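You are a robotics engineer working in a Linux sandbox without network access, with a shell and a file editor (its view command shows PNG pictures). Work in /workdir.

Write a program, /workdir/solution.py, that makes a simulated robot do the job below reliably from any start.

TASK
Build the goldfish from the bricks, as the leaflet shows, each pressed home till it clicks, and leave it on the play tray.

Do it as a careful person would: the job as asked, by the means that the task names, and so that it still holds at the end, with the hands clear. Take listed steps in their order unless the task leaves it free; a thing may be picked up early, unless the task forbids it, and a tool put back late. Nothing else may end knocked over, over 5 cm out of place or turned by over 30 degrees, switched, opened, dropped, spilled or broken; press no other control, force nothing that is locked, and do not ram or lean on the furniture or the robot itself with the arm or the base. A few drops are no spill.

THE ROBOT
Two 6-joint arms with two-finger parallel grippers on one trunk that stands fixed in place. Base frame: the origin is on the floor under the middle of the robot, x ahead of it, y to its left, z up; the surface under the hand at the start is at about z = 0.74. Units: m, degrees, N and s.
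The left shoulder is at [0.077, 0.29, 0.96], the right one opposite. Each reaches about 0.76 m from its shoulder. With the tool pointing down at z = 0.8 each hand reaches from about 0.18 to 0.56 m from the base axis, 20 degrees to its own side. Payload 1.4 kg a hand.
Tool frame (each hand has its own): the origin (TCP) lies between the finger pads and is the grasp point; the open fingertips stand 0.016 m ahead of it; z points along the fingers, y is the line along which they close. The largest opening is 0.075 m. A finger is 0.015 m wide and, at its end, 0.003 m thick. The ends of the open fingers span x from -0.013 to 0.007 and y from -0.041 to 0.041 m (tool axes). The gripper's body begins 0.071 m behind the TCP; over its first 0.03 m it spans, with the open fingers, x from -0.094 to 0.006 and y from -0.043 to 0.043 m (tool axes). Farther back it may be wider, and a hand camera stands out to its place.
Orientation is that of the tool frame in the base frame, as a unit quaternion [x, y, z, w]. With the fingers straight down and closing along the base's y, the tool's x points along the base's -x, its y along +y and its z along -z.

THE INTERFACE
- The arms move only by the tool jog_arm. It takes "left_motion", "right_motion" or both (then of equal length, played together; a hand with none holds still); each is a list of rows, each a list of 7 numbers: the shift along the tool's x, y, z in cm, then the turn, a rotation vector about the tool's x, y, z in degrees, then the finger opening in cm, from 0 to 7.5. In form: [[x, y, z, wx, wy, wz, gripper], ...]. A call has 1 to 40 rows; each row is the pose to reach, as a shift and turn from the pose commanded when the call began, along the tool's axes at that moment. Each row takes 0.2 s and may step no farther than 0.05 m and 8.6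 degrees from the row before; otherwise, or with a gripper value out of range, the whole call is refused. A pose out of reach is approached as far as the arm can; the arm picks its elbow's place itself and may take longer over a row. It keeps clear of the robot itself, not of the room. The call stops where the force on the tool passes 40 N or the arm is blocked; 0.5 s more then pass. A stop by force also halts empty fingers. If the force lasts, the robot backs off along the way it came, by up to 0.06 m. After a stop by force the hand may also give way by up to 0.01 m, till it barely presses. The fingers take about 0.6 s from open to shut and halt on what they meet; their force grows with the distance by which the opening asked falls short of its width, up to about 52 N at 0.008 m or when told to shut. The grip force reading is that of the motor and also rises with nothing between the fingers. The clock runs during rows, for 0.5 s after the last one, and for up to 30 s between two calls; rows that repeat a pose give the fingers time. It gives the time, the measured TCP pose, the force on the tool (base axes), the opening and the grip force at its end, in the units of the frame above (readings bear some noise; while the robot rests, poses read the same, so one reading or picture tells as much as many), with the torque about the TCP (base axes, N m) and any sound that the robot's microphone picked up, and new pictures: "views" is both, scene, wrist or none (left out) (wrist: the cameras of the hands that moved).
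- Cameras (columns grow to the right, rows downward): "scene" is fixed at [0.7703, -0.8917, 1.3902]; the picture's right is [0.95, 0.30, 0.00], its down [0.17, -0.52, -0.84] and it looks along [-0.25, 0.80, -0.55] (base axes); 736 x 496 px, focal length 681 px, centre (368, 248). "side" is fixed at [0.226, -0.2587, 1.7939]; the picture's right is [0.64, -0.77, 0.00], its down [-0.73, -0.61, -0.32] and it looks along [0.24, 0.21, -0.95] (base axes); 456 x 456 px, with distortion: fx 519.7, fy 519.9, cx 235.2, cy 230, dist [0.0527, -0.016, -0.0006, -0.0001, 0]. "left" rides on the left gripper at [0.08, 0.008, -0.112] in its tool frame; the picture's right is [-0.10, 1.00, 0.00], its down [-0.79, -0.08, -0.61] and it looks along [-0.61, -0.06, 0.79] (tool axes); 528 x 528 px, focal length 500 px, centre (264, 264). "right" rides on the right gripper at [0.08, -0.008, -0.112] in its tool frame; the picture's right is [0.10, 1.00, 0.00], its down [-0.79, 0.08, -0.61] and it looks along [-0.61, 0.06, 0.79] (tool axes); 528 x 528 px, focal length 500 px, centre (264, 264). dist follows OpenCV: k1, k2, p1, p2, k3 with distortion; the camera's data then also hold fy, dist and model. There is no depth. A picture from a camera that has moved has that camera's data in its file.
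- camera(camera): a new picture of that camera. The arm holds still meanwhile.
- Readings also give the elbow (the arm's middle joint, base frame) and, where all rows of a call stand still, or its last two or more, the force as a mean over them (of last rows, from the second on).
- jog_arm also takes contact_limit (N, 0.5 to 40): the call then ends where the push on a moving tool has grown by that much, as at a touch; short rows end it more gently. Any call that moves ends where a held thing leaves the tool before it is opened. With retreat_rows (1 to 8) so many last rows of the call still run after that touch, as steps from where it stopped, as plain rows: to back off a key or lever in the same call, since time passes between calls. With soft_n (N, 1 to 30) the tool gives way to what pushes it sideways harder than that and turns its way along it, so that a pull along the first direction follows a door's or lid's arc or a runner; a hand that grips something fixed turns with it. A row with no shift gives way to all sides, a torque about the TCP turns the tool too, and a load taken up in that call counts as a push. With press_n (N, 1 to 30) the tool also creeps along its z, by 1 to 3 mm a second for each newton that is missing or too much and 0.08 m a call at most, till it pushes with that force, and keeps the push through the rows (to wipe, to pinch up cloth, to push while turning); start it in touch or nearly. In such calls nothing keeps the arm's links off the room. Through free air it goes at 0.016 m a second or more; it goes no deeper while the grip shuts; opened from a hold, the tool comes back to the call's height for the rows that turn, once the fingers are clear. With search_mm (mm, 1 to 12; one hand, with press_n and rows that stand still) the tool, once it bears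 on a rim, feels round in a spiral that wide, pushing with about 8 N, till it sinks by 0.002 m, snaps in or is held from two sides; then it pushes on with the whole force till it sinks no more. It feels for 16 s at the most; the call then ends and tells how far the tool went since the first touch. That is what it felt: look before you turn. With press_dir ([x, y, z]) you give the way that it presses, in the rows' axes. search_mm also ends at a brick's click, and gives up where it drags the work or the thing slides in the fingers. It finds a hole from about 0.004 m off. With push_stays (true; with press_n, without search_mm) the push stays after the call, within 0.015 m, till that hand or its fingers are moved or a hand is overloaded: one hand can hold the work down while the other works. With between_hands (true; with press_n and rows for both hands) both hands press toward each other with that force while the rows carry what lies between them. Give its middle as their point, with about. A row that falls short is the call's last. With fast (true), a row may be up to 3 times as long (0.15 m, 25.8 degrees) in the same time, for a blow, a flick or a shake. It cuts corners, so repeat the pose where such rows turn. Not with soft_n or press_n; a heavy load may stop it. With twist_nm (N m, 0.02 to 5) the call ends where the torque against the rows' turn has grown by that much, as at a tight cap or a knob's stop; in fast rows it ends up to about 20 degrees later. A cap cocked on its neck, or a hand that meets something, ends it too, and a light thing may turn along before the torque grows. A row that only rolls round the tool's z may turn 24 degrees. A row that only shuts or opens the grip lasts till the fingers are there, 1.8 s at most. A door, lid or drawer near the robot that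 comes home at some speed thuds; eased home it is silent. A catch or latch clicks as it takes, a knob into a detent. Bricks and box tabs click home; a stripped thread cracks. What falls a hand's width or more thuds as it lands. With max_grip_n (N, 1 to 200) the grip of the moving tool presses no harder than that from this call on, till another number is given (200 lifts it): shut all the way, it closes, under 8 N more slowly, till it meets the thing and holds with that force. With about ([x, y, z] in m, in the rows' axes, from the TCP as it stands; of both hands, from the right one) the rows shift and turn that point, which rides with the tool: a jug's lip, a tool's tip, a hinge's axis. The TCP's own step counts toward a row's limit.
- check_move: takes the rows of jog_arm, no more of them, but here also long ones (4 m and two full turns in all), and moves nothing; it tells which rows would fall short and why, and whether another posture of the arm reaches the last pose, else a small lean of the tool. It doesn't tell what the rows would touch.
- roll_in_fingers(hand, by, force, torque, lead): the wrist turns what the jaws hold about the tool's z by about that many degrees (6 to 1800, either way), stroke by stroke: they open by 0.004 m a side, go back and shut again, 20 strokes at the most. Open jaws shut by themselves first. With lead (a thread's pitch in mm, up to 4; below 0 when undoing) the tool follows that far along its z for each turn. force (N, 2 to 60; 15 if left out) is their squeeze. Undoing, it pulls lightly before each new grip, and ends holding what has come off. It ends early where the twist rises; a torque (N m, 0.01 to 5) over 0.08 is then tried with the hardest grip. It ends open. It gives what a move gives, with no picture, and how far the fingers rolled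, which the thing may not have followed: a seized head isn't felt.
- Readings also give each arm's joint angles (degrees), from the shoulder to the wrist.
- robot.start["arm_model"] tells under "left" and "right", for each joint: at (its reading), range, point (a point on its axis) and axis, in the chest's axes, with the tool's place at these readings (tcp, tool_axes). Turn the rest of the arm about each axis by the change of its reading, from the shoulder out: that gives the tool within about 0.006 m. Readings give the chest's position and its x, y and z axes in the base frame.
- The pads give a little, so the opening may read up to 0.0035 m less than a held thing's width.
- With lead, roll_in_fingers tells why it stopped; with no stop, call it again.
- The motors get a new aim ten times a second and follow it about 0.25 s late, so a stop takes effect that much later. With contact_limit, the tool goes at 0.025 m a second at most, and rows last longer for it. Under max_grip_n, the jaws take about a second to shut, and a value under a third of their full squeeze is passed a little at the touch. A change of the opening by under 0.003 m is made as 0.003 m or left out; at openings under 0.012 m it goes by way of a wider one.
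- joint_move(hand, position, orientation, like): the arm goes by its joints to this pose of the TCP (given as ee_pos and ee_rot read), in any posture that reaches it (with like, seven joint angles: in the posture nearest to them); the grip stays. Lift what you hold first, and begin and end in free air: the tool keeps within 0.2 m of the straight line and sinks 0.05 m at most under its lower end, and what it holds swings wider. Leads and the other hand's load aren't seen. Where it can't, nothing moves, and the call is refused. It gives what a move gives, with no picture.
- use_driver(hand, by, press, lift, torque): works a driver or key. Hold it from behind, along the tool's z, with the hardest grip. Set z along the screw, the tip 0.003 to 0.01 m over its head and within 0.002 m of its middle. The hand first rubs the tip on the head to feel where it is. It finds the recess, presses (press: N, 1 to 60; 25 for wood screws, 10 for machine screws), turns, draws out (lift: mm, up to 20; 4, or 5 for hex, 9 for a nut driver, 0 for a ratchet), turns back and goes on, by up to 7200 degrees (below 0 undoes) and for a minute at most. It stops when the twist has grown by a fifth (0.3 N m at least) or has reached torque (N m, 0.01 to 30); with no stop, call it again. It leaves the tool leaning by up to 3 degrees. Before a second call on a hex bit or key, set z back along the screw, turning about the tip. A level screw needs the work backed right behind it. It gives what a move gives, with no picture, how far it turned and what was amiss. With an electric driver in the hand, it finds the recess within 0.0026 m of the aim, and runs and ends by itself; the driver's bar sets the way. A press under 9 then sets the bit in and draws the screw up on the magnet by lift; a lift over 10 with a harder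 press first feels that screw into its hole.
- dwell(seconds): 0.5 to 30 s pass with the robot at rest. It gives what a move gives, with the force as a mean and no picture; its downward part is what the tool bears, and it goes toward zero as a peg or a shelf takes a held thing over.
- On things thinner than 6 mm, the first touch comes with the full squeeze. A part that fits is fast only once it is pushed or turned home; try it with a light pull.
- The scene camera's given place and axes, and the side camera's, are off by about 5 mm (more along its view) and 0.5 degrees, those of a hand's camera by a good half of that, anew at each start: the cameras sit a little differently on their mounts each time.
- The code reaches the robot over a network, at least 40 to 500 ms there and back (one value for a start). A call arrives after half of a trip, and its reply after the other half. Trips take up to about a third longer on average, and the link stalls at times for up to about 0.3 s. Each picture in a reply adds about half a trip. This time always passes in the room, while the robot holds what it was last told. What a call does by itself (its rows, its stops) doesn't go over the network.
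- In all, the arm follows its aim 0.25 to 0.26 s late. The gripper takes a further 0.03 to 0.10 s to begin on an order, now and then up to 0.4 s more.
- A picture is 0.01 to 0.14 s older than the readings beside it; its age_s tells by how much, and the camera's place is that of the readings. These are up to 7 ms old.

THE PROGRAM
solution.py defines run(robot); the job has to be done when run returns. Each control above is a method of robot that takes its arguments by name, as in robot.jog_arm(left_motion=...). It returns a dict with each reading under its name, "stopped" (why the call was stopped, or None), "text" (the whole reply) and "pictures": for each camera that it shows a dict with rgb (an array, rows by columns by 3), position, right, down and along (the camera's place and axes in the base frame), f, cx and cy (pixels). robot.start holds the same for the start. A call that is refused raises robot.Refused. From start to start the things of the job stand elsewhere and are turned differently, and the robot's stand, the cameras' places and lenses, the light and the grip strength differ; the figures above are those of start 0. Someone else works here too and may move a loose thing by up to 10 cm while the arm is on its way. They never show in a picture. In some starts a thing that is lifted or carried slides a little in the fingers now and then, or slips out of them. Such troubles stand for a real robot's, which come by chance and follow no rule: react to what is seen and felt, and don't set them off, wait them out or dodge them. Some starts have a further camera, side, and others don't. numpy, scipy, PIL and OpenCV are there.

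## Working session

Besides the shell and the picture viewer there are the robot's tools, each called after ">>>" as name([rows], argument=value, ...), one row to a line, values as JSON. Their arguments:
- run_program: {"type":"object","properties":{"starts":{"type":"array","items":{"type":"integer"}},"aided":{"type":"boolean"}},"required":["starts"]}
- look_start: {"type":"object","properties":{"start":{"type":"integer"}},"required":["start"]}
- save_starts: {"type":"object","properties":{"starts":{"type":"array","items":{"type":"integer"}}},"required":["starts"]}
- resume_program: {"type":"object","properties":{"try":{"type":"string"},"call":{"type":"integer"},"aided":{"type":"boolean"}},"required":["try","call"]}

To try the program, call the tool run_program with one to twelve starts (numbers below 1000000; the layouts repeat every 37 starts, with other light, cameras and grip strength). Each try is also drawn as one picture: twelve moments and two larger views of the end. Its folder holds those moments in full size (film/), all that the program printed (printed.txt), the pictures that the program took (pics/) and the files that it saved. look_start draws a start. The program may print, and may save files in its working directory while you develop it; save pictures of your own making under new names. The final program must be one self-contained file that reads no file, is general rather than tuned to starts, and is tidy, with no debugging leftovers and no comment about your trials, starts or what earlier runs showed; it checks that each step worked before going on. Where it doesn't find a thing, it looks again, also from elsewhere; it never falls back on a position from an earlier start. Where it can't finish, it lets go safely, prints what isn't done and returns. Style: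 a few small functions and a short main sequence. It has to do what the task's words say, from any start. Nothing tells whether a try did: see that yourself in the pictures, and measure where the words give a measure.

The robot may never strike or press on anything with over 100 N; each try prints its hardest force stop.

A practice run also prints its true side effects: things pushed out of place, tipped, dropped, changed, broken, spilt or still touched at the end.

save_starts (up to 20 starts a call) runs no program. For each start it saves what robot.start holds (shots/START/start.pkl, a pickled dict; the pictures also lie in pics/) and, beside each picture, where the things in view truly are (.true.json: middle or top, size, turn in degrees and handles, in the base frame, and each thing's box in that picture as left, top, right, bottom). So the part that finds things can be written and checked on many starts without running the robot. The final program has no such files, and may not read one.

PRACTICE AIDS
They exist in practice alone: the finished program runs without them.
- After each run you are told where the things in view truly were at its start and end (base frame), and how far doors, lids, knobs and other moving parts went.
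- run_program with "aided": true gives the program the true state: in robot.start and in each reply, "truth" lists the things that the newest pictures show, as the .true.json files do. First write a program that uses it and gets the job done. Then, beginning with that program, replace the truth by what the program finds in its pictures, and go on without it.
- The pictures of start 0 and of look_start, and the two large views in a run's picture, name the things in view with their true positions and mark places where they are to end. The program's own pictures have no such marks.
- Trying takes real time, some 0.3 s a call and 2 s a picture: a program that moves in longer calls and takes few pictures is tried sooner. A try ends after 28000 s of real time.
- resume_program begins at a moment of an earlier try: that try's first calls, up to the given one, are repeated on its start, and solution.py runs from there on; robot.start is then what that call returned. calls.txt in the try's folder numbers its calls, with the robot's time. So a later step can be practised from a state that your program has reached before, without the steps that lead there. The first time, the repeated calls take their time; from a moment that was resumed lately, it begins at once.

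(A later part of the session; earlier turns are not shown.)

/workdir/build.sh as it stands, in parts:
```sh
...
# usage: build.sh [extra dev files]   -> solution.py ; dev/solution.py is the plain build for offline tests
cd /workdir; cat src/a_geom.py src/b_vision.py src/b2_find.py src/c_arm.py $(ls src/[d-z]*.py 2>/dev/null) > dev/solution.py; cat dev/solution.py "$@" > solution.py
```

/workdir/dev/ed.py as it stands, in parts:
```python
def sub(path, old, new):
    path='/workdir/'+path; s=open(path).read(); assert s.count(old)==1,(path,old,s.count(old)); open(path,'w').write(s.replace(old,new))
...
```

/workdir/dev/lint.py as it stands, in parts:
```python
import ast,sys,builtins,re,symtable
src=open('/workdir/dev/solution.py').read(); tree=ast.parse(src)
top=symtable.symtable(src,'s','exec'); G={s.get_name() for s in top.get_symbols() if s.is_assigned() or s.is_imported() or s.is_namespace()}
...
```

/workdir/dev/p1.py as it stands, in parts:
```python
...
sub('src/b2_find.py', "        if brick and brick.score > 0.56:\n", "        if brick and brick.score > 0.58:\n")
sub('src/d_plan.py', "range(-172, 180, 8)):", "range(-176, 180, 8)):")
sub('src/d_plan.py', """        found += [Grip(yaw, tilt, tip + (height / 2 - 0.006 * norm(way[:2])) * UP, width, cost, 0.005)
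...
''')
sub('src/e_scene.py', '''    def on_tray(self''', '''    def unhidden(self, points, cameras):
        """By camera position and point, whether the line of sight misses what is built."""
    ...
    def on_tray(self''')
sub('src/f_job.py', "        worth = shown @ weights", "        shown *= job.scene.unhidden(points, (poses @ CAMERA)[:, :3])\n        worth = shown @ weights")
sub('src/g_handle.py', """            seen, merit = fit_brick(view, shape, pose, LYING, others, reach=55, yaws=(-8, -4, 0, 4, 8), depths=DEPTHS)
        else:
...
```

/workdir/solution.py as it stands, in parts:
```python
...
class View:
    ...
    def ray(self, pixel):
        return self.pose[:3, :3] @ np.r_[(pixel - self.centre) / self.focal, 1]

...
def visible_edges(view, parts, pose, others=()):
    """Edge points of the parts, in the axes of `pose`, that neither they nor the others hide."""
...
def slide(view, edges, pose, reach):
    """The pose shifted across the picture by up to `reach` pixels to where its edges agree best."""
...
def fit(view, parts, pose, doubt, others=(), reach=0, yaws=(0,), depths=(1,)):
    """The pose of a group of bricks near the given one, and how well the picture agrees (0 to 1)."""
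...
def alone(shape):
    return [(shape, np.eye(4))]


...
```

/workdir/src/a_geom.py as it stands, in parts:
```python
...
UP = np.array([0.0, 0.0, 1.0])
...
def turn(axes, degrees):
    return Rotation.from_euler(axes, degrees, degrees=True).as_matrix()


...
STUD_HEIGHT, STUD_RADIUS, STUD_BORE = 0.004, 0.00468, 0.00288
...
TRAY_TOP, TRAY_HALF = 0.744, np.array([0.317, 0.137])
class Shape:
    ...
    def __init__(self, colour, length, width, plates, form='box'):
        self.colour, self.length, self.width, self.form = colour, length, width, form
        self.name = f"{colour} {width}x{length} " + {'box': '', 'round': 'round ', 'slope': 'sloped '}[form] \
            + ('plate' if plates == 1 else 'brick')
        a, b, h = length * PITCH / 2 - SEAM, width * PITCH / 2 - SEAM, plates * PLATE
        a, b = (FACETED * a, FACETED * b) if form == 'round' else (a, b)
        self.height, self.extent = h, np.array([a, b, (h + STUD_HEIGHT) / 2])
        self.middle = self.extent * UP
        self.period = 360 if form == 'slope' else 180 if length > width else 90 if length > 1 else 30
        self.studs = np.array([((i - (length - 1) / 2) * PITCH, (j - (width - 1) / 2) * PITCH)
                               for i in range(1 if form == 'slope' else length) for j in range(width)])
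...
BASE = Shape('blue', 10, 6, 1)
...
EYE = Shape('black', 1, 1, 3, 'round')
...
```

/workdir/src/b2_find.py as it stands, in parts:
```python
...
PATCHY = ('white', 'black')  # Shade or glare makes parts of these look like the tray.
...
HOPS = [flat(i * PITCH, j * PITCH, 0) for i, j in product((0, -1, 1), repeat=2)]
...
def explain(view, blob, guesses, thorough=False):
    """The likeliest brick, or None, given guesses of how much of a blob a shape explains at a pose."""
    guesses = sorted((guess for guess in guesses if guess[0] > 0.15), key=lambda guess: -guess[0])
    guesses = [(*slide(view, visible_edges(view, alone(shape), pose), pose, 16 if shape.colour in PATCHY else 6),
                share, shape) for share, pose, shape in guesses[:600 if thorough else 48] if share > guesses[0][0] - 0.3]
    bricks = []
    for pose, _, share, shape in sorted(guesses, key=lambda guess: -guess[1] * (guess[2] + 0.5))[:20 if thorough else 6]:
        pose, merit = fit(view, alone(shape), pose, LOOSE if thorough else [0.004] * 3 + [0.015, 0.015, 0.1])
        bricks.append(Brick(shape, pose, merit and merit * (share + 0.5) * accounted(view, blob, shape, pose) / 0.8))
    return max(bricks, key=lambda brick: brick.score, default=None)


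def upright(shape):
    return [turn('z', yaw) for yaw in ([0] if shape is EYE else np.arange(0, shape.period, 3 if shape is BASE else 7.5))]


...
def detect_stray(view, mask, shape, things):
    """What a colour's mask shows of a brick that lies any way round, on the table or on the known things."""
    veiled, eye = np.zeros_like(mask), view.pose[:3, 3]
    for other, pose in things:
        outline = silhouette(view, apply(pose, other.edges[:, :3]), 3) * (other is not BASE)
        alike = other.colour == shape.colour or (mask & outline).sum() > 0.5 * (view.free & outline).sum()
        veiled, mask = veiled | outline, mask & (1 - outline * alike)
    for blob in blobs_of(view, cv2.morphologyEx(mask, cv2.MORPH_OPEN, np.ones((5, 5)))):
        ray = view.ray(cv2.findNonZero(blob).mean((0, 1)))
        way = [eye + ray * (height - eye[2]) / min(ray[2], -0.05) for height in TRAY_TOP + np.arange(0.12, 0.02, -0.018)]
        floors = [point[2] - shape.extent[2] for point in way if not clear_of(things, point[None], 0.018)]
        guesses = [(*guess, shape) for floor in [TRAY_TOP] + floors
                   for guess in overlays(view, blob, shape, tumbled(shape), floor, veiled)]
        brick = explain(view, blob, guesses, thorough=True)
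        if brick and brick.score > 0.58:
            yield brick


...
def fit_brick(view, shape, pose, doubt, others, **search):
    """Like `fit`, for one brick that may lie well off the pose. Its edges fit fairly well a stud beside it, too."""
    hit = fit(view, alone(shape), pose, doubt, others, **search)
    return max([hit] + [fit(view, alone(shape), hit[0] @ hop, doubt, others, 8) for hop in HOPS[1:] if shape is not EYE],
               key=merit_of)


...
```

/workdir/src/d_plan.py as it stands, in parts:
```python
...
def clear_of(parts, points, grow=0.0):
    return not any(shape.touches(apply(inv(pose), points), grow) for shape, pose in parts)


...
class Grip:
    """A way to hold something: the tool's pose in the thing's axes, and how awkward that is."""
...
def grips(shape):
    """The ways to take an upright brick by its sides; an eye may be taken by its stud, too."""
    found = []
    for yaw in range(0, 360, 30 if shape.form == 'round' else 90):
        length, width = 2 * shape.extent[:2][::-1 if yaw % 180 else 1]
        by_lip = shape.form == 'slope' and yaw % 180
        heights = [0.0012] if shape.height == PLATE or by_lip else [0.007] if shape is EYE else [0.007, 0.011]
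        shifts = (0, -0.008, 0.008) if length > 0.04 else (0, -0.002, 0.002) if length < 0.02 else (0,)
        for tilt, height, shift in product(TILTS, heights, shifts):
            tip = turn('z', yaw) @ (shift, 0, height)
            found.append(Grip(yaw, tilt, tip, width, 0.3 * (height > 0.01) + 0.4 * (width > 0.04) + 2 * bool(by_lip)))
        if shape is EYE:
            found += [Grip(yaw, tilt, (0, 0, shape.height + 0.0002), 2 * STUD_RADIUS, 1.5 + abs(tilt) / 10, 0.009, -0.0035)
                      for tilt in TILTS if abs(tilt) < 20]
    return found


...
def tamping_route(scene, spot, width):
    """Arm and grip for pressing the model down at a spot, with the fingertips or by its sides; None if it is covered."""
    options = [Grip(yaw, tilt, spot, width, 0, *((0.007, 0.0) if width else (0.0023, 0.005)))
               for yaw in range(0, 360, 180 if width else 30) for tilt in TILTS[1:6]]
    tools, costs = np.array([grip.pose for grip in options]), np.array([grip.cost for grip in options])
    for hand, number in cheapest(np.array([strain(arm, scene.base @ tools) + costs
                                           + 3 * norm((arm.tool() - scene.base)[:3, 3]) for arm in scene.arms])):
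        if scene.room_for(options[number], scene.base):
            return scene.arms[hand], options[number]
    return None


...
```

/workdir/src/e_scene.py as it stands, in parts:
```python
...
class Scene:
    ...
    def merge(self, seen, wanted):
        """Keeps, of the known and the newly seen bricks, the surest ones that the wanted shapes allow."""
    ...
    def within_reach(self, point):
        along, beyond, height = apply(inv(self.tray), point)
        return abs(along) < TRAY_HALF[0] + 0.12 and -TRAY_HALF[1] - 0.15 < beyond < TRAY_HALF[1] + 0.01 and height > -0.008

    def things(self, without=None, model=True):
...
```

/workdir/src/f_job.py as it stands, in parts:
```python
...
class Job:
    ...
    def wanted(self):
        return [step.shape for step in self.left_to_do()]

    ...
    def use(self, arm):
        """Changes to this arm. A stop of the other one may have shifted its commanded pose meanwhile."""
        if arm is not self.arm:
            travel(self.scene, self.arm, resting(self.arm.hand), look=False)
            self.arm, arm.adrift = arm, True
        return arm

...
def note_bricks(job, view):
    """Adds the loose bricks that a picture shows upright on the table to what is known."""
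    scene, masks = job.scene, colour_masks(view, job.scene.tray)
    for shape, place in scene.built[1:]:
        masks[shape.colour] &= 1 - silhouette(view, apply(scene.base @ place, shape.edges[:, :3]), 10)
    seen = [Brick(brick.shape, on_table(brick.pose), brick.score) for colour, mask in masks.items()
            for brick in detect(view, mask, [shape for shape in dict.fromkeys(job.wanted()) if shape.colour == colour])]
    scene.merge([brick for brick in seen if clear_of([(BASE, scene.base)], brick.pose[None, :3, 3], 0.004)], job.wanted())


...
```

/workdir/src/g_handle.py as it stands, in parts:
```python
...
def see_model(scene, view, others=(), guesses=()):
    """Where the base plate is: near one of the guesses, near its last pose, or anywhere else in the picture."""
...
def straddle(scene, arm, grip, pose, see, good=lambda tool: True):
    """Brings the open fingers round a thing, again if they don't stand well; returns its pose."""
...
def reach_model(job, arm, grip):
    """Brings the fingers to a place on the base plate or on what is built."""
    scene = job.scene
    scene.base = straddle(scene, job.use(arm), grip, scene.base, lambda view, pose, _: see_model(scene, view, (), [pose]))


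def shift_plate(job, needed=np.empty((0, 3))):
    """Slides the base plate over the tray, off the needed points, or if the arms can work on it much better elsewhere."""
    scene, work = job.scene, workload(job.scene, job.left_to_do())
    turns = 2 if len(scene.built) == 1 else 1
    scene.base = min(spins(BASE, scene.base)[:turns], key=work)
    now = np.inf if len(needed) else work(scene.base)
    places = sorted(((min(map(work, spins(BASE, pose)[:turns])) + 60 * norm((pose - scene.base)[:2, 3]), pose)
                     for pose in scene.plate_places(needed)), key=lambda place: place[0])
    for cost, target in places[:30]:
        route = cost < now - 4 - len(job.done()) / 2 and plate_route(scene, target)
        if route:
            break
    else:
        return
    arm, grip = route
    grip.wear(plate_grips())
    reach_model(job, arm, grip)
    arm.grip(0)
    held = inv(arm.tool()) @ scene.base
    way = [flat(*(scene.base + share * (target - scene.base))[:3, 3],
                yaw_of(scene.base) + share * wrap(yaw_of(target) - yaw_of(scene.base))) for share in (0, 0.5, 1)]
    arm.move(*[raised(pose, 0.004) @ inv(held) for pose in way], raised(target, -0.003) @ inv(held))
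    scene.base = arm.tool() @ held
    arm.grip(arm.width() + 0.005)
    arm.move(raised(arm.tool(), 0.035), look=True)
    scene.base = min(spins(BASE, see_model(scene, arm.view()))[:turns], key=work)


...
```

```bash
cd /workdir && cat > /tmp/ed1.py <<'EOF'
import sys; sys.path.insert(0,'/workdir/dev')
from ed import sub
sub('src/b2_find.py', '''    guesses = [(*slide(view, visible_edges(view, alone(shape), pose), pose, 16 if shape.colour in PATCHY else 6),
                share, shape) for share, pose, shape in guesses[:600 if thorough else 48] if share > guesses[0][0] - 0.3]
    bricks = []
    for pose, _, share, shape in sorted(guesses, key=lambda guess: -guess[1] * (guess[2] + 0.5))[:20 if thorough else 6]:
''', '''    bricks, (tried, fitted) = [], (600, 20) if thorough else (48, 6)
    guesses = [(*slide(view, visible_edges(view, alone(shape), pose), pose, 16 if shape.colour in PATCHY else 6),
                share, shape) for share, pose, shape in guesses[:tried] if share > guesses[0][0] - 0.3]
    for pose, _, share, shape in sorted(guesses, key=lambda guess: -guess[1] * (guess[2] + 0.5))[:fitted]:
''')
sub('src/b2_find.py', '''    return [turn('z', yaw) for yaw in ([0] if shape is EYE else np.arange(0, shape.period, 3 if shape is BASE else 7.5))]
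''', '''    return [turn('z', yaw) for yaw in np.arange(0, shape.period, {EYE: 360, BASE: 3}.get(shape, 7.5))]
''')
sub('src/b2_find.py', '''        way = [eye + ray * (height - eye[2]) / min(ray[2], -0.05) for height in TRAY_TOP + np.arange(0.12, 0.02, -0.018)]
''', '''        way = [eye + ray * (level - eye[2]) / min(ray[2], -0.05) for level in TRAY_TOP + np.arange(0.12, 0.02, -0.018)]
''')
sub('src/b2_find.py', '''    hit = fit(view, alone(shape), pose, doubt, others, **search)
    return max([hit] + [fit(view, alone(shape), hit[0] @ hop, doubt, others, 8) for hop in HOPS[1:] if shape is not EYE],
               key=merit_of)
''', '''    hit = fit(view, alone(shape), pose, doubt, others, **search)
    beside = [fit(view, alone(shape), hit[0] @ hop, doubt, others, 8) for hop in HOPS[1:] if shape is not EYE]
    return max([hit, *beside], key=merit_of)
''')
sub('src/d_plan.py', '''            found += [Grip(yaw, tilt, (0, 0, shape.height + 0.0002), 2 * STUD_RADIUS, 1.5 + abs(tilt) / 10, 0.009, -0.0035)
''', '''            tip = (shape.height + 0.0002) * UP
            found += [Grip(yaw, tilt, tip, 2 * STUD_RADIUS, 1.5 + abs(tilt) / 10, 0.009, -0.0035)
''')
sub('src/d_plan.py', '''Arm and grip for pressing the model down at a spot, with the fingertips or by its sides; None if it is covered.''',
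 '''Arm and grip for pressing the model down at a spot, by fingertips or by its sides; None if it is covered.''')
sub('src/e_scene.py', '''        return abs(along) < TRAY_HALF[0] + 0.12 and -TRAY_HALF[1] - 0.15 < beyond < TRAY_HALF[1] + 0.01 and height > -0.008
''', '''        half_length, half_width = TRAY_HALF
        return abs(along) < half_length + 0.12 and -half_width - 0.15 < beyond < half_width + 0.01 and height > -0.008
''')
sub('src/f_job.py', '''    scene.merge([brick for brick in seen if clear_of([(BASE, scene.base)], brick.pose[None, :3, 3], 0.004)], job.wanted())
''', '''    plate = [(BASE, scene.base)]
    scene.merge([brick for brick in seen if clear_of(plate, brick.pose[None, :3, 3], 0.004)], job.wanted())
''')
sub('src/g_handle.py', '''    scene.base = straddle(scene, job.use(arm), grip, scene.base, lambda view, pose, _: see_model(scene, view, (), [pose]))
''', '''    scene.base = straddle(scene, job.use(arm), grip, scene.base,
                          lambda view, pose, _: see_model(scene, view, guesses=[pose]))
''')
sub('src/g_handle.py', '''Slides the base plate over the tray, off the needed points, or if the arms can work on it much better elsewhere.''',
 '''Slides the base plate over the tray, off the needed points or to where the arms can work on it much better.''')
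sub('src/a_geom.py', '''        self.colour, self.length, self.width, self.form = colour, length, width, form
''', '''        self.colour, self.form = colour, form
''')
EOF
python /tmp/ed1.py; grep -n "shape\.width\|\.length" src/*.py dev/trace.py dev/tap.py dev/common.py; ./build.sh dev/tap.py dev/trace.py; python dev/lint.py | grep -v "unused local"; python -c "
import sys; sys.path.insert(0,'dev'); import solution as S; print(len(S.grips(S.EYE)))"; awk 'BEGIN{b=0} /^$/{b++; if(b==3) print "3 blank at", NR; next} {b=0}' dev/solution.py
```

```text
unused attrs {'__init__'}
unknown attrs {'uniform', 'start', 'reduceat', 'camera', 'jog_arm', 'joint_move', 'Refused', 'default_rng'}
384
```

>>> run_program(starts=[587,588,589,614,615,616,617,618,619,620,621,622])

```text
start 587: the program ran to its end; ended at 919 s after 358 calls; force stops 0; side effects: none; picture: runs/031_start587/film.png
truly, at the start (base frame, m): play tray top [0.444, 0.02, 0.744], turned 75.0 degrees; blue base plate middle [0.508, 0.004, 0.749], turned -104.0 degrees; light blue two-by-three brick middle [0.355, 0.023, 0.756], turned 74.0 degrees; green round brick middle [0.575, 0.128, 0.756], turned 76.0 degrees; white two-by-four building plate middle [0.41, -0.243, 0.749], turned 78.0 degrees; green round plate middle [0.516, 0.148, 0.749], turned -104.0 degrees; orange two-by-four brick middle [0.352, -0.228, 0.756], turned -104.0 degrees; orange two-by-three brick middle [0.475, 0.229, 0.756], turned -102.0 degrees; yellow two-by-four building plate middle [0.539, 0.224, 0.749], turned -105.0 degrees; orange two-by-three building plate middle [0.335, -0.052, 0.749], turned 74.0 degrees; orange two-by-four building plate middle [0.292, -0.209, 0.749], turned 75.0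 degrees; orange two-by-two brick middle [0.592, 0.192, 0.756], turned 72.0 degrees; orange two-by-two sloped brick middle [0.46, 0.164, 0.756], turned 73.0 degrees; red two-by-two sloped brick middle [0.428, -0.168, 0.756], turned -108.0 degrees; white one-by-two brick middle [0.473, -0.28, 0.756], turned 72.0 degrees; black round brick middle [0.488, -0.225, 0.756], turned -103.0 degrees
truly, at the end (base frame, m): play tray top [0.444, 0.02, 0.744], turned 75.0 degrees; blue base plate middle [0.461, -0.015, 0.749], turned -74.0 degrees; light blue two-by-three brick middle [0.463, -0.023, 0.762], turned 106.0 degrees; green round brick middle [0.448, 0.031, 0.762], turned 106.0 degrees; white two-by-four building plate middle [0.461, -0.015, 0.775], turned 106.0 degrees; green round plate middle [0.448, 0.031, 0.775], turned 106.0 degrees; orange two-by-four brick middle [0.453, 0.016, 0.788], turned -74.0 degrees; orange two-by-three brick middle [0.468, -0.038, 0.788], turned 106.0 degrees; yellow two-by-four building plate middle [0.461, -0.015, 0.801], turned -164.0 degrees; orange two-by-three building plate middle [0.472, -0.054, 0.8], turned 106.0 degrees; orange two-by-four building plate middle [0.448, 0.031, 0.801], turned 106.0 degrees; orange two-by-two brick middle [0.461, -0.015, 0.813], turned 16.0 degrees; orange two-by-two sloped brick middle [0.453, 0.016, 0.813], turned 106.0 degrees; red two-by-two sloped brick middle [0.444, 0.046, 0.813], turned -74.0 degrees; white one-by-two brick middle [0.468, -0.039, 0.813], turned -164.0 degrees; black round brick middle [0.465, -0.056, 0.813], turned -148.0 degrees
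The goldfish is built.
real time 1631 in calls 1489 calls 359 pictures 277 clock 918.8
BUILT 17

start 588: the program ran to its end; ended at 983 s after 406 calls; force stops 0; side effects: none; picture: runs/031_start588/film.png
truly, at the start (base frame, m): play tray top [0.496, 0.143, 0.744], turned 81.0 degrees; blue base plate middle [0.562, 0.134, 0.749], turned -98.0 degrees; light blue two-by-three brick middle [0.408, 0.135, 0.756], turned 81.0 degrees; green round brick middle [0.613, 0.265, 0.756], turned 83.0 degrees; white two-by-four building plate middle [0.493, -0.122, 0.749], turned 84.0 degrees; green round plate middle [0.553, 0.278, 0.749], turned -97.0 degrees; orange two-by-four brick middle [0.433, -0.115, 0.756], turned -97.0 degrees; orange two-by-three brick middle [0.503, 0.354, 0.756], turned -96.0 degrees; yellow two-by-four building plate middle [0.567, 0.356, 0.749], turned -98.0 degrees; orange two-by-three building plate middle [0.396, 0.058, 0.749], turned 80.0 degrees; orange two-by-four building plate middle [0.372, -0.102, 0.749], turned 82.0 degrees; orange two-by-two brick middle [0.623, 0.331, 0.756], turned 79.0 degrees; orange two-by-two sloped brick middle [0.495, 0.288, 0.756], turned 80.0 degrees; red two-by-two sloped brick middle [0.502, -0.046, 0.756], turned -101.0 degrees; white one-by-two brick middle [0.559, -0.152, 0.756], turned 78.0 degrees; black round brick middle [0.569, -0.096, 0.756], turned -96.0 degrees
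truly, at the end (base frame, m): play tray top [0.496, 0.143, 0.744], turned 81.0 degrees; blue base plate middle [0.531, 0.163, 0.749], turned -97.0 degrees; light blue two-by-three brick middle [0.532, 0.171, 0.762], turned -97.0 degrees; green round brick middle [0.525, 0.116, 0.762], turned 83.0 degrees; white two-by-four building plate middle [0.531, 0.163, 0.775], turned 83.0 degrees; green round plate middle [0.525, 0.116, 0.775], turned -97.0 degrees; orange two-by-four brick middle [0.527, 0.131, 0.788], turned -97.0 degrees; orange two-by-three brick middle [0.534, 0.187, 0.788], turned -97.0 degrees; yellow two-by-four building plate middle [0.531, 0.163, 0.801], turned -7.0 degrees; orange two-by-three building plate middle [0.536, 0.203, 0.8], turned 82.0 degrees; orange two-by-four building plate middle [0.525, 0.116, 0.8], turned 83.0 degrees; orange two-by-two brick middle [0.531, 0.163, 0.813], turned -8.0 degrees; orange two-by-two sloped brick middle [0.527, 0.132, 0.813], turned -97.0 degrees; red two-by-two sloped brick middle [0.522, 0.1, 0.813], turned 83.0 degrees; white one-by-two brick middle [0.534, 0.187, 0.813], turned -8.0 degrees; black round brick middle [0.544, 0.202, 0.813], turned 77.0 degrees
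The goldfish is built.
real time 1696 in calls 1553 calls 407 pictures 307 clock 982.5
BUILT 17

start 589: the program ran to its end; ended at 1012 s after 418 calls; force stops 0; side effects: none; picture: runs/031_start589/film.png
truly, at the start (base frame, m): play tray top [0.502, 0.103, 0.744], turned -88.0 degrees; blue base plate middle [0.435, 0.099, 0.749], turned 93.0 degrees; light blue two-by-three brick middle [0.587, 0.126, 0.756], turned -89.0 degrees; green round brick middle [0.409, -0.039, 0.756], turned -87.0 degrees; white two-by-four building plate middle [0.457, 0.364, 0.749], turned -85.0 degrees; green round plate middle [0.471, -0.041, 0.749], turned 94.0 degrees; orange two-by-four brick middle [0.517, 0.367, 0.756], turned 93.0 degrees; orange two-by-three brick middle [0.534, -0.106, 0.756], turned 95.0 degrees; yellow two-by-four building plate middle [0.471, -0.12, 0.749], turned 92.0 degrees; orange two-by-three building plate middle [0.585, 0.204, 0.749], turned -89.0 degrees; orange two-by-four building plate middle [0.58, 0.366, 0.749], turned -87.0 degrees; orange two-by-two brick middle [0.411, -0.105, 0.756], turned -91.0 degrees; orange two-by-two sloped brick middle [0.529, -0.04, 0.756], turned -90.0 degrees; red two-by-two sloped brick middle [0.461, 0.287, 0.756], turned 89.0 degrees; white one-by-two brick middle [0.386, 0.381, 0.756], turned -91.0 degrees; black round brick middle [0.387, 0.324, 0.756], turned 94.0 degrees
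truly, at the end (base frame, m): play tray top [0.502, 0.103, 0.744], turned -88.0 degrees; blue base plate middle [0.431, 0.1, 0.749], turned 92.0 degrees; light blue two-by-three brick middle [0.432, 0.092, 0.762], turned -88.0 degrees; green round brick middle [0.43, 0.148, 0.762], turned 2.0 degrees; white two-by-four building plate middle [0.431, 0.1, 0.775], turned 92.0 degrees; green round plate middle [0.43, 0.148, 0.775], turned -178.0 degrees; orange two-by-four brick middle [0.43, 0.132, 0.788], turned 92.0 degrees; orange two-by-three brick middle [0.432, 0.076, 0.788], turned 92.0 degrees; yellow two-by-four building plate middle [0.431, 0.1, 0.801], turned -178.0 degrees; orange two-by-three building plate middle [0.433, 0.06, 0.8], turned 92.0 degrees; orange two-by-four building plate middle [0.43, 0.148, 0.8], turned -88.0 degrees; orange two-by-two brick middle [0.431, 0.1, 0.813], turned -88.0 degrees; orange two-by-two sloped brick middle [0.433, 0.067, 0.833], turned -88.0 degrees; red two-by-two sloped brick middle [0.429, 0.164, 0.813], turned -88.0 degrees; white one-by-two brick middle [0.432, 0.075, 0.813], turned -178.0 degrees; black round brick middle [0.425, 0.059, 0.813], turned 11.0 degrees
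The goldfish is built.
real time 2014 in calls 1848 calls 419 pictures 343 clock 1011.5
BUILT 17

start 614: the program ran to its end; ended at 1042 s after 421 calls; force stops 0; side effects: none; picture: runs/031_start614/film.png
truly, at the start (base frame, m): play tray top [0.484, 0.053, 0.744], turned 108.0 degrees; blue base plate middle [0.547, 0.076, 0.749], turned -71.0 degrees; light blue two-by-three brick middle [0.409, 0.007, 0.756], turned 108.0 degrees; green round brick middle [0.533, 0.216, 0.756], turned 110.0 degrees; white two-by-four building plate middle [0.602, -0.184, 0.749], turned 111.0 degrees; green round plate middle [0.473, 0.2, 0.749], turned -70.0 degrees; orange two-by-four brick middle [0.545, -0.204, 0.756], turned -70.0 degrees; orange two-by-three brick middle [0.394, 0.245, 0.756], turned -69.0 degrees; yellow two-by-four building plate middle [0.45, 0.276, 0.749], turned -71.0 degrees; orange two-by-three building plate middle [0.433, -0.067, 0.749], turned 107.0 degrees; orange two-by-four building plate middle [0.484, -0.221, 0.749], turned 109.0 degrees; orange two-by-two brick middle [0.512, 0.278, 0.756], turned 106.0 degrees; orange two-by-two sloped brick middle [0.417, 0.182, 0.756], turned 107.0 degrees; red two-by-two sloped brick middle [0.575, -0.112, 0.756], turned -74.0 degrees; white one-by-two brick middle [0.674, -0.181, 0.756], turned 105.0 degrees; black round brick middle [0.657, -0.126, 0.756], turned -69.0 degrees
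truly, at the end (base frame, m): play tray top [0.484, 0.053, 0.744], turned 108.0 degrees; blue base plate middle [0.497, 0.075, 0.749], turned -91.0 degrees; light blue two-by-three brick middle [0.497, 0.083, 0.762], turned 89.0 degrees; green round brick middle [0.496, 0.027, 0.762], turned -1.0 degrees; white two-by-four building plate middle [0.497, 0.075, 0.775], turned 89.0 degrees; green round plate middle [0.496, 0.027, 0.775], turned -1.0 degrees; orange two-by-four brick middle [0.496, 0.043, 0.788], turned -91.0 degrees; orange two-by-three brick middle [0.497, 0.099, 0.788], turned -91.0 degrees; yellow two-by-four building plate middle [0.497, 0.075, 0.801], turned 179.0 degrees; orange two-by-three building plate middle [0.497, 0.115, 0.8], turned 89.0 degrees; orange two-by-two brick middle [0.497, 0.075, 0.813], turned -1.0 degrees; orange two-by-two sloped brick middle [0.497, 0.107, 0.832], turned 89.0 degrees; red two-by-two sloped brick middle [0.496, 0.011, 0.813], turned 89.0 degrees; white one-by-two brick middle [0.497, 0.099, 0.813], turned 179.0 degrees; black round brick middle [0.505, 0.115, 0.813], turned -97.0 degrees; black round brick middle [0.489, 0.115, 0.813], turned 51.0 degrees
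The goldfish is built.
real time 1688 in calls 1550 calls 422 pictures 302 clock 1041.5
BUILT 17

start 615: the program ran to its end; ended at 1417 s after 522 calls; force stops 0; side effects: none; picture: runs/031_start615/film.png
truly, at the start (base frame, m): play tray top [0.461, 0.013, 0.744], turned -83.0 degrees; blue base plate middle [0.395, 0.004, 0.749], turned 98.0 degrees; light blue two-by-three brick middle [0.544, 0.044, 0.756], turned -84.0 degrees; green round brick middle [0.38, -0.136, 0.756], turned -82.0 degrees; white two-by-four building plate middle [0.392, 0.269, 0.749], turned -80.0 degrees; green round plate middle [0.442, -0.132, 0.749], turned 99.0 degrees; orange two-by-four brick middle [0.452, 0.278, 0.756], turned 98.0 degrees; orange two-by-three brick middle [0.511, -0.192, 0.756], turned 100.0 degrees; yellow two-by-four building plate middle [0.45, -0.211, 0.749], turned 97.0 degrees; orange two-by-three building plate middle [0.534, 0.121, 0.749], turned -84.0 degrees; orange two-by-four building plate middle [0.514, 0.282, 0.749], turned -82.0 degrees; orange two-by-two brick middle [0.389, -0.202, 0.756], turned -86.0 degrees; orange two-by-two sloped brick middle [0.5, -0.126, 0.756], turned -85.0 degrees; red two-by-two sloped brick middle [0.404, 0.193, 0.756], turned 94.0 degrees; white one-by-two brick middle [0.32, 0.28, 0.756], turned -86.0 degrees; black round brick middle [0.326, 0.223, 0.756], turned 99.0 degrees
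truly, at the end (base frame, m): play tray top [0.461, 0.013, 0.744], turned -83.0 degrees; blue base plate middle [0.392, -0.001, 0.749], turned 96.0 degrees; light blue two-by-three brick middle [0.392, -0.009, 0.762], turned -84.0 degrees; green round brick middle [0.386, 0.046, 0.762], turned -84.0 degrees; white two-by-four building plate middle [0.392, -0.001, 0.775], turned 96.0 degrees; green round plate middle [0.386, 0.046, 0.775], turned 6.0 degrees; orange two-by-four brick middle [0.388, 0.03, 0.788], turned 96.0 degrees; orange two-by-three brick middle [0.394, -0.025, 0.788], turned -84.0 degrees; yellow two-by-four building plate middle [0.391, -0.001, 0.801], turned -174.0 degrees; orange two-by-three building plate middle [0.396, -0.041, 0.801], turned -84.0 degrees; orange two-by-four building plate middle [0.386, 0.046, 0.801], turned 96.0 degrees; orange two-by-two brick middle [0.391, -0.001, 0.813], turned -84.0 degrees; orange two-by-two sloped brick middle [0.395, -0.033, 0.833], turned -84.0 degrees; red two-by-two sloped brick middle [0.384, 0.062, 0.813], turned -84.0 degrees; white one-by-two brick middle [0.394, -0.025, 0.813], turned -174.0 degrees; black round brick middle [0.388, -0.042, 0.813], turned 12.0 degrees
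Setback: the light blue 2x3 brick isn't where it was
Setback: the white 1x2 brick isn't where it was
All bricks are in place, but 1 of them weren't heard to click.
real time 2561 in calls 2396 calls 523 pictures 409 clock 1416.8
BUILT 17

start 616: the program ran to its end; ended at 1109 s after 448 calls; force stops 0; side effects: none; picture: runs/031_start616/film.png
truly, at the start (base frame, m): play tray top [0.538, -0.104, 0.744], turned -78.0 degrees; blue base plate middle [0.472, -0.119, 0.749], turned 103.0 degrees; light blue two-by-three brick middle [0.617, -0.066, 0.756], turned -78.0 degrees; green round brick middle [0.471, -0.26, 0.756], turned -76.0 degrees; white two-by-four building plate middle [0.446, 0.145, 0.749], turned -75.0 degrees; green round plate middle [0.532, -0.25, 0.749], turned 104.0 degrees; orange two-by-four brick middle [0.504, 0.159, 0.756], turned 104.0 degrees; orange two-by-three brick middle [0.606, -0.304, 0.756], turned 105.0 degrees; yellow two-by-four building plate middle [0.547, -0.329, 0.749], turned 103.0 degrees; orange two-by-three building plate middle [0.601, 0.01, 0.749], turned -79.0 degrees; orange two-by-four building plate middle [0.566, 0.169, 0.749], turned -77.0 degrees; orange two-by-two brick middle [0.485, -0.325, 0.756], turned -80.0 degrees; orange two-by-two sloped brick middle [0.589, -0.239, 0.756], turned -79.0 degrees; red two-by-two sloped brick middle [0.464, 0.07, 0.756], turned 100.0 degrees; white one-by-two brick middle [0.373, 0.149, 0.756], turned -81.0 degrees; black round brick middle [0.385, 0.093, 0.756], turned 104.0 degrees
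truly, at the end (base frame, m): play tray top [0.538, -0.104, 0.744], turned -78.0 degrees; blue base plate middle [0.474, -0.117, 0.749], turned 105.0 degrees; light blue two-by-three brick middle [0.476, -0.125, 0.762], turned 105.0 degrees; green round brick middle [0.462, -0.071, 0.762], turned -75.0 degrees; white two-by-four building plate middle [0.474, -0.117, 0.775], turned 105.0 degrees; green round plate middle [0.462, -0.071, 0.775], turned -165.0 degrees; orange two-by-four brick middle [0.466, -0.086, 0.788], turned 105.0 degrees; orange two-by-three brick middle [0.481, -0.141, 0.788], turned -75.0 degrees; yellow two-by-four building plate middle [0.474, -0.117, 0.801], turned 15.0 degrees; orange two-by-three building plate middle [0.485, -0.156, 0.8], turned -75.0 degrees; orange two-by-four building plate middle [0.462, -0.071, 0.801], turned -75.0 degrees; orange two-by-two brick middle [0.474, -0.117, 0.813], turned -165.0 degrees; orange two-by-two sloped brick middle [0.483, -0.149, 0.833], turned -75.0 degrees; red two-by-two sloped brick middle [0.458, -0.056, 0.813], turned -75.0 degrees; white one-by-two brick middle [0.481, -0.141, 0.813], turned 15.0 degrees; black round brick middle [0.477, -0.158, 0.813], turned 145.0 degrees
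Setback: the green 2x2 round plate isn't where it was
The goldfish is built.
real time 1868 in calls 1715 calls 449 pictures 337 clock 1109.2
BUILT 17

start 617: the program ran to its end; ended at 1099 s after 396 calls; force stops 0; side effects: none; picture: runs/031_start617/film.png
truly, at the start (base frame, m): play tray top [0.526, 0.005, 0.744], turned -90.0 degrees; blue base plate middle [0.459, 0.004, 0.749], turned 91.0 degrees; light blue two-by-three brick middle [0.612, 0.025, 0.756], turned -91.0 degrees; green round brick middle [0.427, -0.133, 0.756], turned -89.0 degrees; white two-by-four building plate middle [0.491, 0.268, 0.749], turned -87.0 degrees; green round plate middle [0.489, -0.137, 0.749], turned 91.0 degrees; orange two-by-four brick middle [0.551, 0.269, 0.756], turned 91.0 degrees; orange two-by-three brick middle [0.549, -0.205, 0.756], turned 93.0 degrees; yellow two-by-four building plate middle [0.486, -0.216, 0.749], turned 90.0 degrees; orange two-by-three building plate middle [0.613, 0.103, 0.749], turned -91.0 degrees; orange two-by-four building plate middle [0.614, 0.265, 0.749], turned -90.0 degrees; orange two-by-two brick middle [0.427, -0.199, 0.756], turned -93.0 degrees; orange two-by-two sloped brick middle [0.547, -0.138, 0.756], turned -92.0 degrees; red two-by-two sloped brick middle [0.492, 0.191, 0.756], turned 87.0 degrees; white one-by-two brick middle [0.421, 0.288, 0.756], turned -93.0 degrees; black round brick middle [0.42, 0.23, 0.756], turned 92.0 degrees
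truly, at the end (base frame, m): play tray top [0.526, 0.005, 0.744], turned -90.0 degrees; blue base plate middle [0.457, 0.003, 0.749], turned 91.0 degrees; light blue two-by-three brick middle [0.457, 0.011, 0.762], turned -89.0 degrees; green round brick middle [0.458, -0.045, 0.762], turned -89.0 degrees; white two-by-four building plate middle [0.457, 0.003, 0.775], turned -89.0 degrees; green round plate middle [0.458, -0.045, 0.775], turned 1.0 degrees; orange two-by-four brick middle [0.458, -0.029, 0.788], turned -89.0 degrees; orange two-by-three brick middle [0.456, 0.027, 0.788], turned 91.0 degrees; yellow two-by-four building plate middle [0.457, 0.003, 0.801], turned -179.0 degrees; orange two-by-three building plate middle [0.456, 0.043, 0.8], turned -89.0 degrees; orange two-by-four building plate middle [0.458, -0.045, 0.801], turned 91.0 degrees; orange two-by-two brick middle [0.457, 0.003, 0.813], turned -89.0 degrees; orange two-by-two sloped brick middle [0.458, -0.029, 0.813], turned -89.0 degrees; red two-by-two sloped brick middle [0.458, -0.061, 0.813], turned 91.0 degrees; white one-by-two brick middle [0.457, 0.027, 0.813], turned -179.0 degrees; black round brick middle [0.464, 0.043, 0.813], turned 2.0 degrees
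Setback: the red 2x3 sloped brick isn't where it was
The goldfish is built.
real time 1904 in calls 1738 calls 397 pictures 300 clock 1099.0
BUILT 17

start 618: the program ran to its end; ended at 1011 s after 369 calls; force stops 0; side effects: none; picture: runs/031_start618/film.png
truly, at the start (base frame, m): play tray top [0.505, 0.082, 0.744], turned -82.0 degrees; blue base plate middle [0.439, 0.072, 0.749], turned 99.0 degrees; light blue two-by-three brick middle [0.587, 0.115, 0.756], turned -83.0 degrees; green round brick middle [0.427, -0.069, 0.756], turned -81.0 degrees; white two-by-four building plate middle [0.432, 0.337, 0.749], turned -79.0 degrees; green round plate middle [0.488, -0.063, 0.749], turned 100.0 degrees; orange two-by-four brick middle [0.491, 0.347, 0.756], turned 99.0 degrees; orange two-by-three brick middle [0.558, -0.122, 0.756], turned 101.0 degrees; yellow two-by-four building plate middle [0.497, -0.142, 0.749], turned 98.0 degrees; orange two-by-three building plate middle [0.577, 0.191, 0.749], turned -83.0 degrees; orange two-by-four building plate middle [0.554, 0.352, 0.749], turned -81.0 degrees; orange two-by-two brick middle [0.436, -0.134, 0.756], turned -85.0 degrees; orange two-by-two sloped brick middle [0.546, -0.057, 0.756], turned -84.0 degrees; red two-by-two sloped brick middle [0.445, 0.261, 0.756], turned 95.0 degrees; white one-by-two brick middle [0.36, 0.347, 0.756], turned -85.0 degrees; black round brick middle [0.367, 0.29, 0.756], turned 100.0 degrees
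truly, at the end (base frame, m): play tray top [0.505, 0.082, 0.744], turned -82.0 degrees; blue base plate middle [0.436, 0.074, 0.749], turned 98.0 degrees; light blue two-by-three brick middle [0.437, 0.066, 0.762], turned -82.0 degrees; green round brick middle [0.429, 0.121, 0.762], turned -82.0 degrees; white two-by-four building plate middle [0.436, 0.074, 0.775], turned 98.0 degrees; green round plate middle [0.429, 0.121, 0.775], turned -172.0 degrees; orange two-by-four brick middle [0.432, 0.105, 0.788], turned 98.0 degrees; orange two-by-three brick middle [0.439, 0.05, 0.788], turned 98.0 degrees; yellow two-by-four building plate middle [0.436, 0.074, 0.801], turned -172.0 degrees; orange two-by-three building plate middle [0.442, 0.034, 0.8], turned -82.0 degrees; orange two-by-four building plate middle [0.429, 0.121, 0.801], turned 98.0 degrees; orange two-by-two brick middle [0.436, 0.074, 0.813], turned -82.0 degrees; orange two-by-two sloped brick middle [0.441, 0.041, 0.833], turned -82.0 degrees; red two-by-two sloped brick middle [0.427, 0.137, 0.813], turned -82.0 degrees; black round brick middle [0.449, 0.035, 0.813], turned 104.0 degrees; black round brick middle [0.434, 0.033, 0.813], turned 169.0 degrees
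The goldfish is built.
real time 1693 in calls 1561 calls 370 pictures 285 clock 1010.7
BUILT 17

start 619: the program ran to its end; ended at 952 s after 417 calls; force stops 0; side effects: none; picture: runs/031_start619/film.png
truly, at the start (base frame, m): play tray top [0.474, -0.026, 0.744], turned 81.0 degrees; blue base plate middle [0.54, -0.035, 0.749], turned -97.0 degrees; light blue two-by-three brick middle [0.386, -0.034, 0.756], turned 81.0 degrees; green round brick middle [0.591, 0.097, 0.756], turned 83.0 degrees; white two-by-four building plate middle [0.472, -0.291, 0.749], turned 85.0 degrees; green round plate middle [0.53, 0.109, 0.749], turned -97.0 degrees; orange two-by-four brick middle [0.412, -0.283, 0.756], turned -97.0 degrees; orange two-by-three brick middle [0.48, 0.185, 0.756], turned -96.0 degrees; yellow two-by-four building plate middle [0.544, 0.188, 0.749], turned -98.0 degrees; orange two-by-three building plate middle [0.374, -0.111, 0.749], turned 81.0 degrees; orange two-by-four building plate middle [0.351, -0.271, 0.749], turned 82.0 degrees; orange two-by-two brick middle [0.6, 0.162, 0.756], turned 79.0 degrees; orange two-by-two sloped brick middle [0.473, 0.119, 0.756], turned 80.0 degrees; red two-by-two sloped brick middle [0.481, -0.214, 0.756], turned -101.0 degrees; white one-by-two brick middle [0.538, -0.32, 0.756], turned 79.0 degrees; black round brick middle [0.547, -0.264, 0.756], turned -96.0 degrees
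truly, at the end (base frame, m): play tray top [0.474, -0.026, 0.744], turned 82.0 degrees; blue base plate middle [0.473, -0.04, 0.749], turned -92.0 degrees; light blue two-by-three brick middle [0.473, -0.048, 0.762], turned 88.0 degrees; green round brick middle [0.475, 0.008, 0.762], turned 88.0 degrees; white two-by-four building plate middle [0.473, -0.04, 0.775], turned 88.0 degrees; green round plate middle [0.475, 0.008, 0.775], turned -92.0 degrees; orange two-by-four brick middle [0.474, -0.008, 0.788], turned 88.0 degrees; orange two-by-three brick middle [0.472, -0.064, 0.788], turned -92.0 degrees; yellow two-by-four building plate middle [0.473, -0.04, 0.801], turned 178.0 degrees; orange two-by-three building plate middle [0.472, -0.08, 0.8], turned 88.0 degrees; orange two-by-four building plate middle [0.475, 0.008, 0.801], turned 88.0 degrees; orange two-by-two brick middle [0.473, -0.04, 0.813], turned -2.0 degrees; orange two-by-two sloped brick middle [0.474, -0.008, 0.813], turned 88.0 degrees; red two-by-two sloped brick middle [0.475, 0.024, 0.813], turned -92.0 degrees; white one-by-two brick middle [0.473, -0.064, 0.813], turned 178.0 degrees; black round brick middle [0.48, -0.08, 0.813], turned -69.0 degrees
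The goldfish is built.
real time 1768 in calls 1620 calls 418 pictures 329 clock 952.3
BUILT 17

start 620: the program ran to its end; ended at 873 s after 376 calls; force stops 0; side effects: none; picture: runs/031_start620/film.png
truly, at the start (base frame, m): play tray top [0.408, 0.081, 0.744], turned 99.0 degrees; blue base plate middle [0.474, 0.093, 0.749], turned -79.0 degrees; light blue two-by-three brick middle [0.327, 0.046, 0.756], turned 99.0 degrees; green round brick middle [0.482, 0.234, 0.756], turned 101.0 degrees; white two-by-four building plate middle [0.489, -0.172, 0.749], turned 103.0 degrees; green round plate middle [0.42, 0.227, 0.749], turned -79.0 degrees; orange two-by-four brick middle [0.429, -0.183, 0.756], turned -79.0 degrees; orange two-by-three brick middle [0.349, 0.284, 0.756], turned -78.0 degrees; yellow two-by-four building plate middle [0.409, 0.306, 0.749], turned -80.0 degrees; orange two-by-three building plate middle [0.34, -0.031, 0.749], turned 99.0 degrees; orange two-by-four building plate middle [0.367, -0.19, 0.749], turned 100.0 degrees; orange two-by-two brick middle [0.47, 0.299, 0.756], turned 97.0 degrees; orange two-by-two sloped brick middle [0.362, 0.218, 0.756], turned 98.0 degrees; red two-by-two sloped brick middle [0.473, -0.096, 0.756], turned -83.0 degrees; white one-by-two brick middle [0.561, -0.179, 0.756], turned 97.0 degrees; black round brick middle [0.552, -0.123, 0.756], turned -78.0 degrees
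truly, at the end (base frame, m): play tray top [0.408, 0.081, 0.744], turned 99.0 degrees; blue base plate middle [0.422, 0.028, 0.749], turned -69.0 degrees; light blue two-by-three brick middle [0.425, 0.021, 0.762], turned 111.0 degrees; green round brick middle [0.405, 0.073, 0.762], turned -159.0 degrees; white two-by-four building plate middle [0.422, 0.028, 0.775], turned 111.0 degrees; green round plate middle [0.405, 0.073, 0.775], turned -159.0 degrees; orange two-by-four brick middle [0.411, 0.058, 0.788], turned 111.0 degrees; orange two-by-three brick middle [0.431, 0.006, 0.788], turned 111.0 degrees; yellow two-by-four building plate middle [0.422, 0.028, 0.801], turned -160.0 degrees; orange two-by-three building plate middle [0.436, -0.009, 0.8], turned 111.0 degrees; orange two-by-four building plate middle [0.405, 0.073, 0.801], turned 111.0 degrees; orange two-by-two brick middle [0.422, 0.028, 0.813], turned -69.0 degrees; orange two-by-two sloped brick middle [0.411, 0.058, 0.813], turned 111.0 degrees; red two-by-two sloped brick middle [0.4, 0.088, 0.813], turned -69.0 degrees; white one-by-two brick middle [0.431, 0.006, 0.813], turned -159.0 degrees; black round brick middle [0.429, -0.012, 0.813], turned -52.0 degrees
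The goldfish is built.
real time 1551 in calls 1408 calls 377 pictures 294 clock 873.5
BUILT 17

start 621: the program ran to its end; ended at 1194 s after 483 calls; force stops 0; side effects: none; picture: runs/031_start621/film.png
truly, at the start (base frame, m): play tray top [0.525, 0.013, 0.744], turned -93.0 degrees; blue base plate middle [0.458, 0.015, 0.749], turned 88.0 degrees; light blue two-by-three brick middle [0.612, 0.029, 0.756], turned -94.0 degrees; green round brick middle [0.42, -0.12, 0.756], turned -92.0 degrees; white two-by-four building plate middle [0.501, 0.277, 0.749], turned -90.0 degrees; green round plate middle [0.481, -0.127, 0.749], turned 89.0 degrees; orange two-by-four brick middle [0.562, 0.275, 0.756], turned 88.0 degrees; orange two-by-three brick middle [0.538, -0.198, 0.756], turned 90.0 degrees; yellow two-by-four building plate middle [0.475, -0.206, 0.749], turned 87.0 degrees; orange two-by-three building plate middle [0.616, 0.107, 0.749], turned -94.0 degrees; orange two-by-four building plate middle [0.624, 0.269, 0.749], turned -92.0 degrees; orange two-by-two brick middle [0.417, -0.186, 0.756], turned -96.0 degrees; orange two-by-two sloped brick middle [0.539, -0.131, 0.756], turned -95.0 degrees; red two-by-two sloped brick middle [0.5, 0.2, 0.756], turned 84.0 degrees; white one-by-two brick middle [0.433, 0.3, 0.756], turned -96.0 degrees; black round brick middle [0.429, 0.243, 0.756], turned 89.0 degrees
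truly, at the end (base frame, m): play tray top [0.525, 0.013, 0.744], turned -93.0 degrees; blue base plate middle [0.459, 0.018, 0.749], turned 89.0 degrees; light blue two-by-three brick middle [0.459, 0.026, 0.762], turned -91.0 degrees; green round brick middle [0.458, -0.03, 0.762], turned 179.0 degrees; white two-by-four building plate middle [0.459, 0.018, 0.775], turned -91.0 degrees; green round plate middle [0.458, -0.03, 0.775], turned 89.0 degrees; orange two-by-four brick middle [0.458, -0.014, 0.788], turned -91.0 degrees; orange two-by-three brick middle [0.459, 0.042, 0.788], turned 89.0 degrees; yellow two-by-four building plate middle [0.459, 0.018, 0.801], turned 179.0 degrees; orange two-by-three building plate middle [0.459, 0.059, 0.8], turned -91.0 degrees; orange two-by-four building plate middle [0.458, -0.03, 0.801], turned 89.0 degrees; orange two-by-two brick middle [0.459, 0.018, 0.814], turned -91.0 degrees; orange two-by-two sloped brick middle [0.458, -0.014, 0.813], turned -91.0 degrees; red two-by-two sloped brick middle [0.458, -0.046, 0.814], turned 89.0 degrees; white one-by-two brick middle [0.459, 0.043, 0.813], turned 179.0 degrees; black round brick middle [0.467, 0.059, 0.813], turned -5.0 degrees
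The goldfish is built.
real time 2276 in calls 2100 calls 484 pictures 383 clock 1194.2
BUILT 17

start 622: the program ran to its end; ended at 1218 s after 495 calls; force stops 0; side effects: none; picture: runs/031_start622/film.png
truly, at the start (base frame, m): play tray top [0.53, 0.006, 0.744], turned -83.0 degrees; blue base plate middle [0.464, -0.003, 0.749], turned 98.0 degrees; light blue two-by-three brick middle [0.613, 0.036, 0.756], turned -84.0 degrees; green round brick middle [0.449, -0.143, 0.756], turned -82.0 degrees; white two-by-four building plate middle [0.462, 0.262, 0.749], turned -80.0 degrees; green round plate middle [0.51, -0.139, 0.749], turned 98.0 degrees; orange two-by-four brick middle [0.522, 0.27, 0.756], turned 98.0 degrees; orange two-by-three brick middle [0.579, -0.2, 0.756], turned 100.0 degrees; yellow two-by-four building plate middle [0.518, -0.219, 0.749], turned 97.0 degrees; orange two-by-three building plate middle [0.604, 0.114, 0.749], turned -84.0 degrees; orange two-by-four building plate middle [0.585, 0.275, 0.749], turned -83.0 degrees; orange two-by-two brick middle [0.457, -0.209, 0.756], turned -86.0 degrees; orange two-by-two sloped brick middle [0.569, -0.134, 0.756], turned -85.0 degrees; red two-by-two sloped brick middle [0.474, 0.186, 0.756], turned 94.0 degrees; white one-by-two brick middle [0.391, 0.273, 0.756], turned -86.0 degrees; black round brick middle [0.397, 0.216, 0.756], turned 99.0 degrees
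truly, at the end (base frame, m): play tray top [0.53, 0.006, 0.744], turned -83.0 degrees; blue base plate middle [0.459, -0.001, 0.749], turned 98.0 degrees; light blue two-by-three brick middle [0.458, 0.007, 0.762], turned -82.0 degrees; green round brick middle [0.465, -0.049, 0.762], turned -82.0 degrees; white two-by-four building plate middle [0.459, -0.001, 0.775], turned -82.0 degrees; green round plate middle [0.465, -0.049, 0.775], turned 98.0 degrees; orange two-by-four brick middle [0.463, -0.033, 0.788], turned 98.0 degrees; orange two-by-three brick middle [0.456, 0.023, 0.788], turned 97.0 degrees; yellow two-by-four building plate middle [0.459, -0.001, 0.801], turned -172.0 degrees; orange two-by-three building plate middle [0.454, 0.039, 0.8], turned 97.0 degrees; orange two-by-four building plate middle [0.465, -0.049, 0.801], turned -82.0 degrees; orange two-by-two brick middle [0.459, -0.001, 0.813], turned -82.0 degrees; orange two-by-two sloped brick middle [0.463, -0.033, 0.813], turned -82.0 degrees; red two-by-two sloped brick middle [0.467, -0.065, 0.813], turned 98.0 degrees; white one-by-two brick middle [0.456, 0.023, 0.813], turned -173.0 degrees; black round brick middle [0.446, 0.038, 0.813], turned 115.0 degrees
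Setback: the green 2x2 round plate isn't where it was
Setback: the fingers didn't get round the brick
Setback: the fingers didn't get round the brick
Setback: the fingers didn't get round the brick
Setback: the fingers didn't get round the brick
Setback: the fingers didn't get round the brick
The goldfish is built.
real time 1992 in calls 1800 calls 496 pictures 386 clock 1218.3
BUILT 17
```

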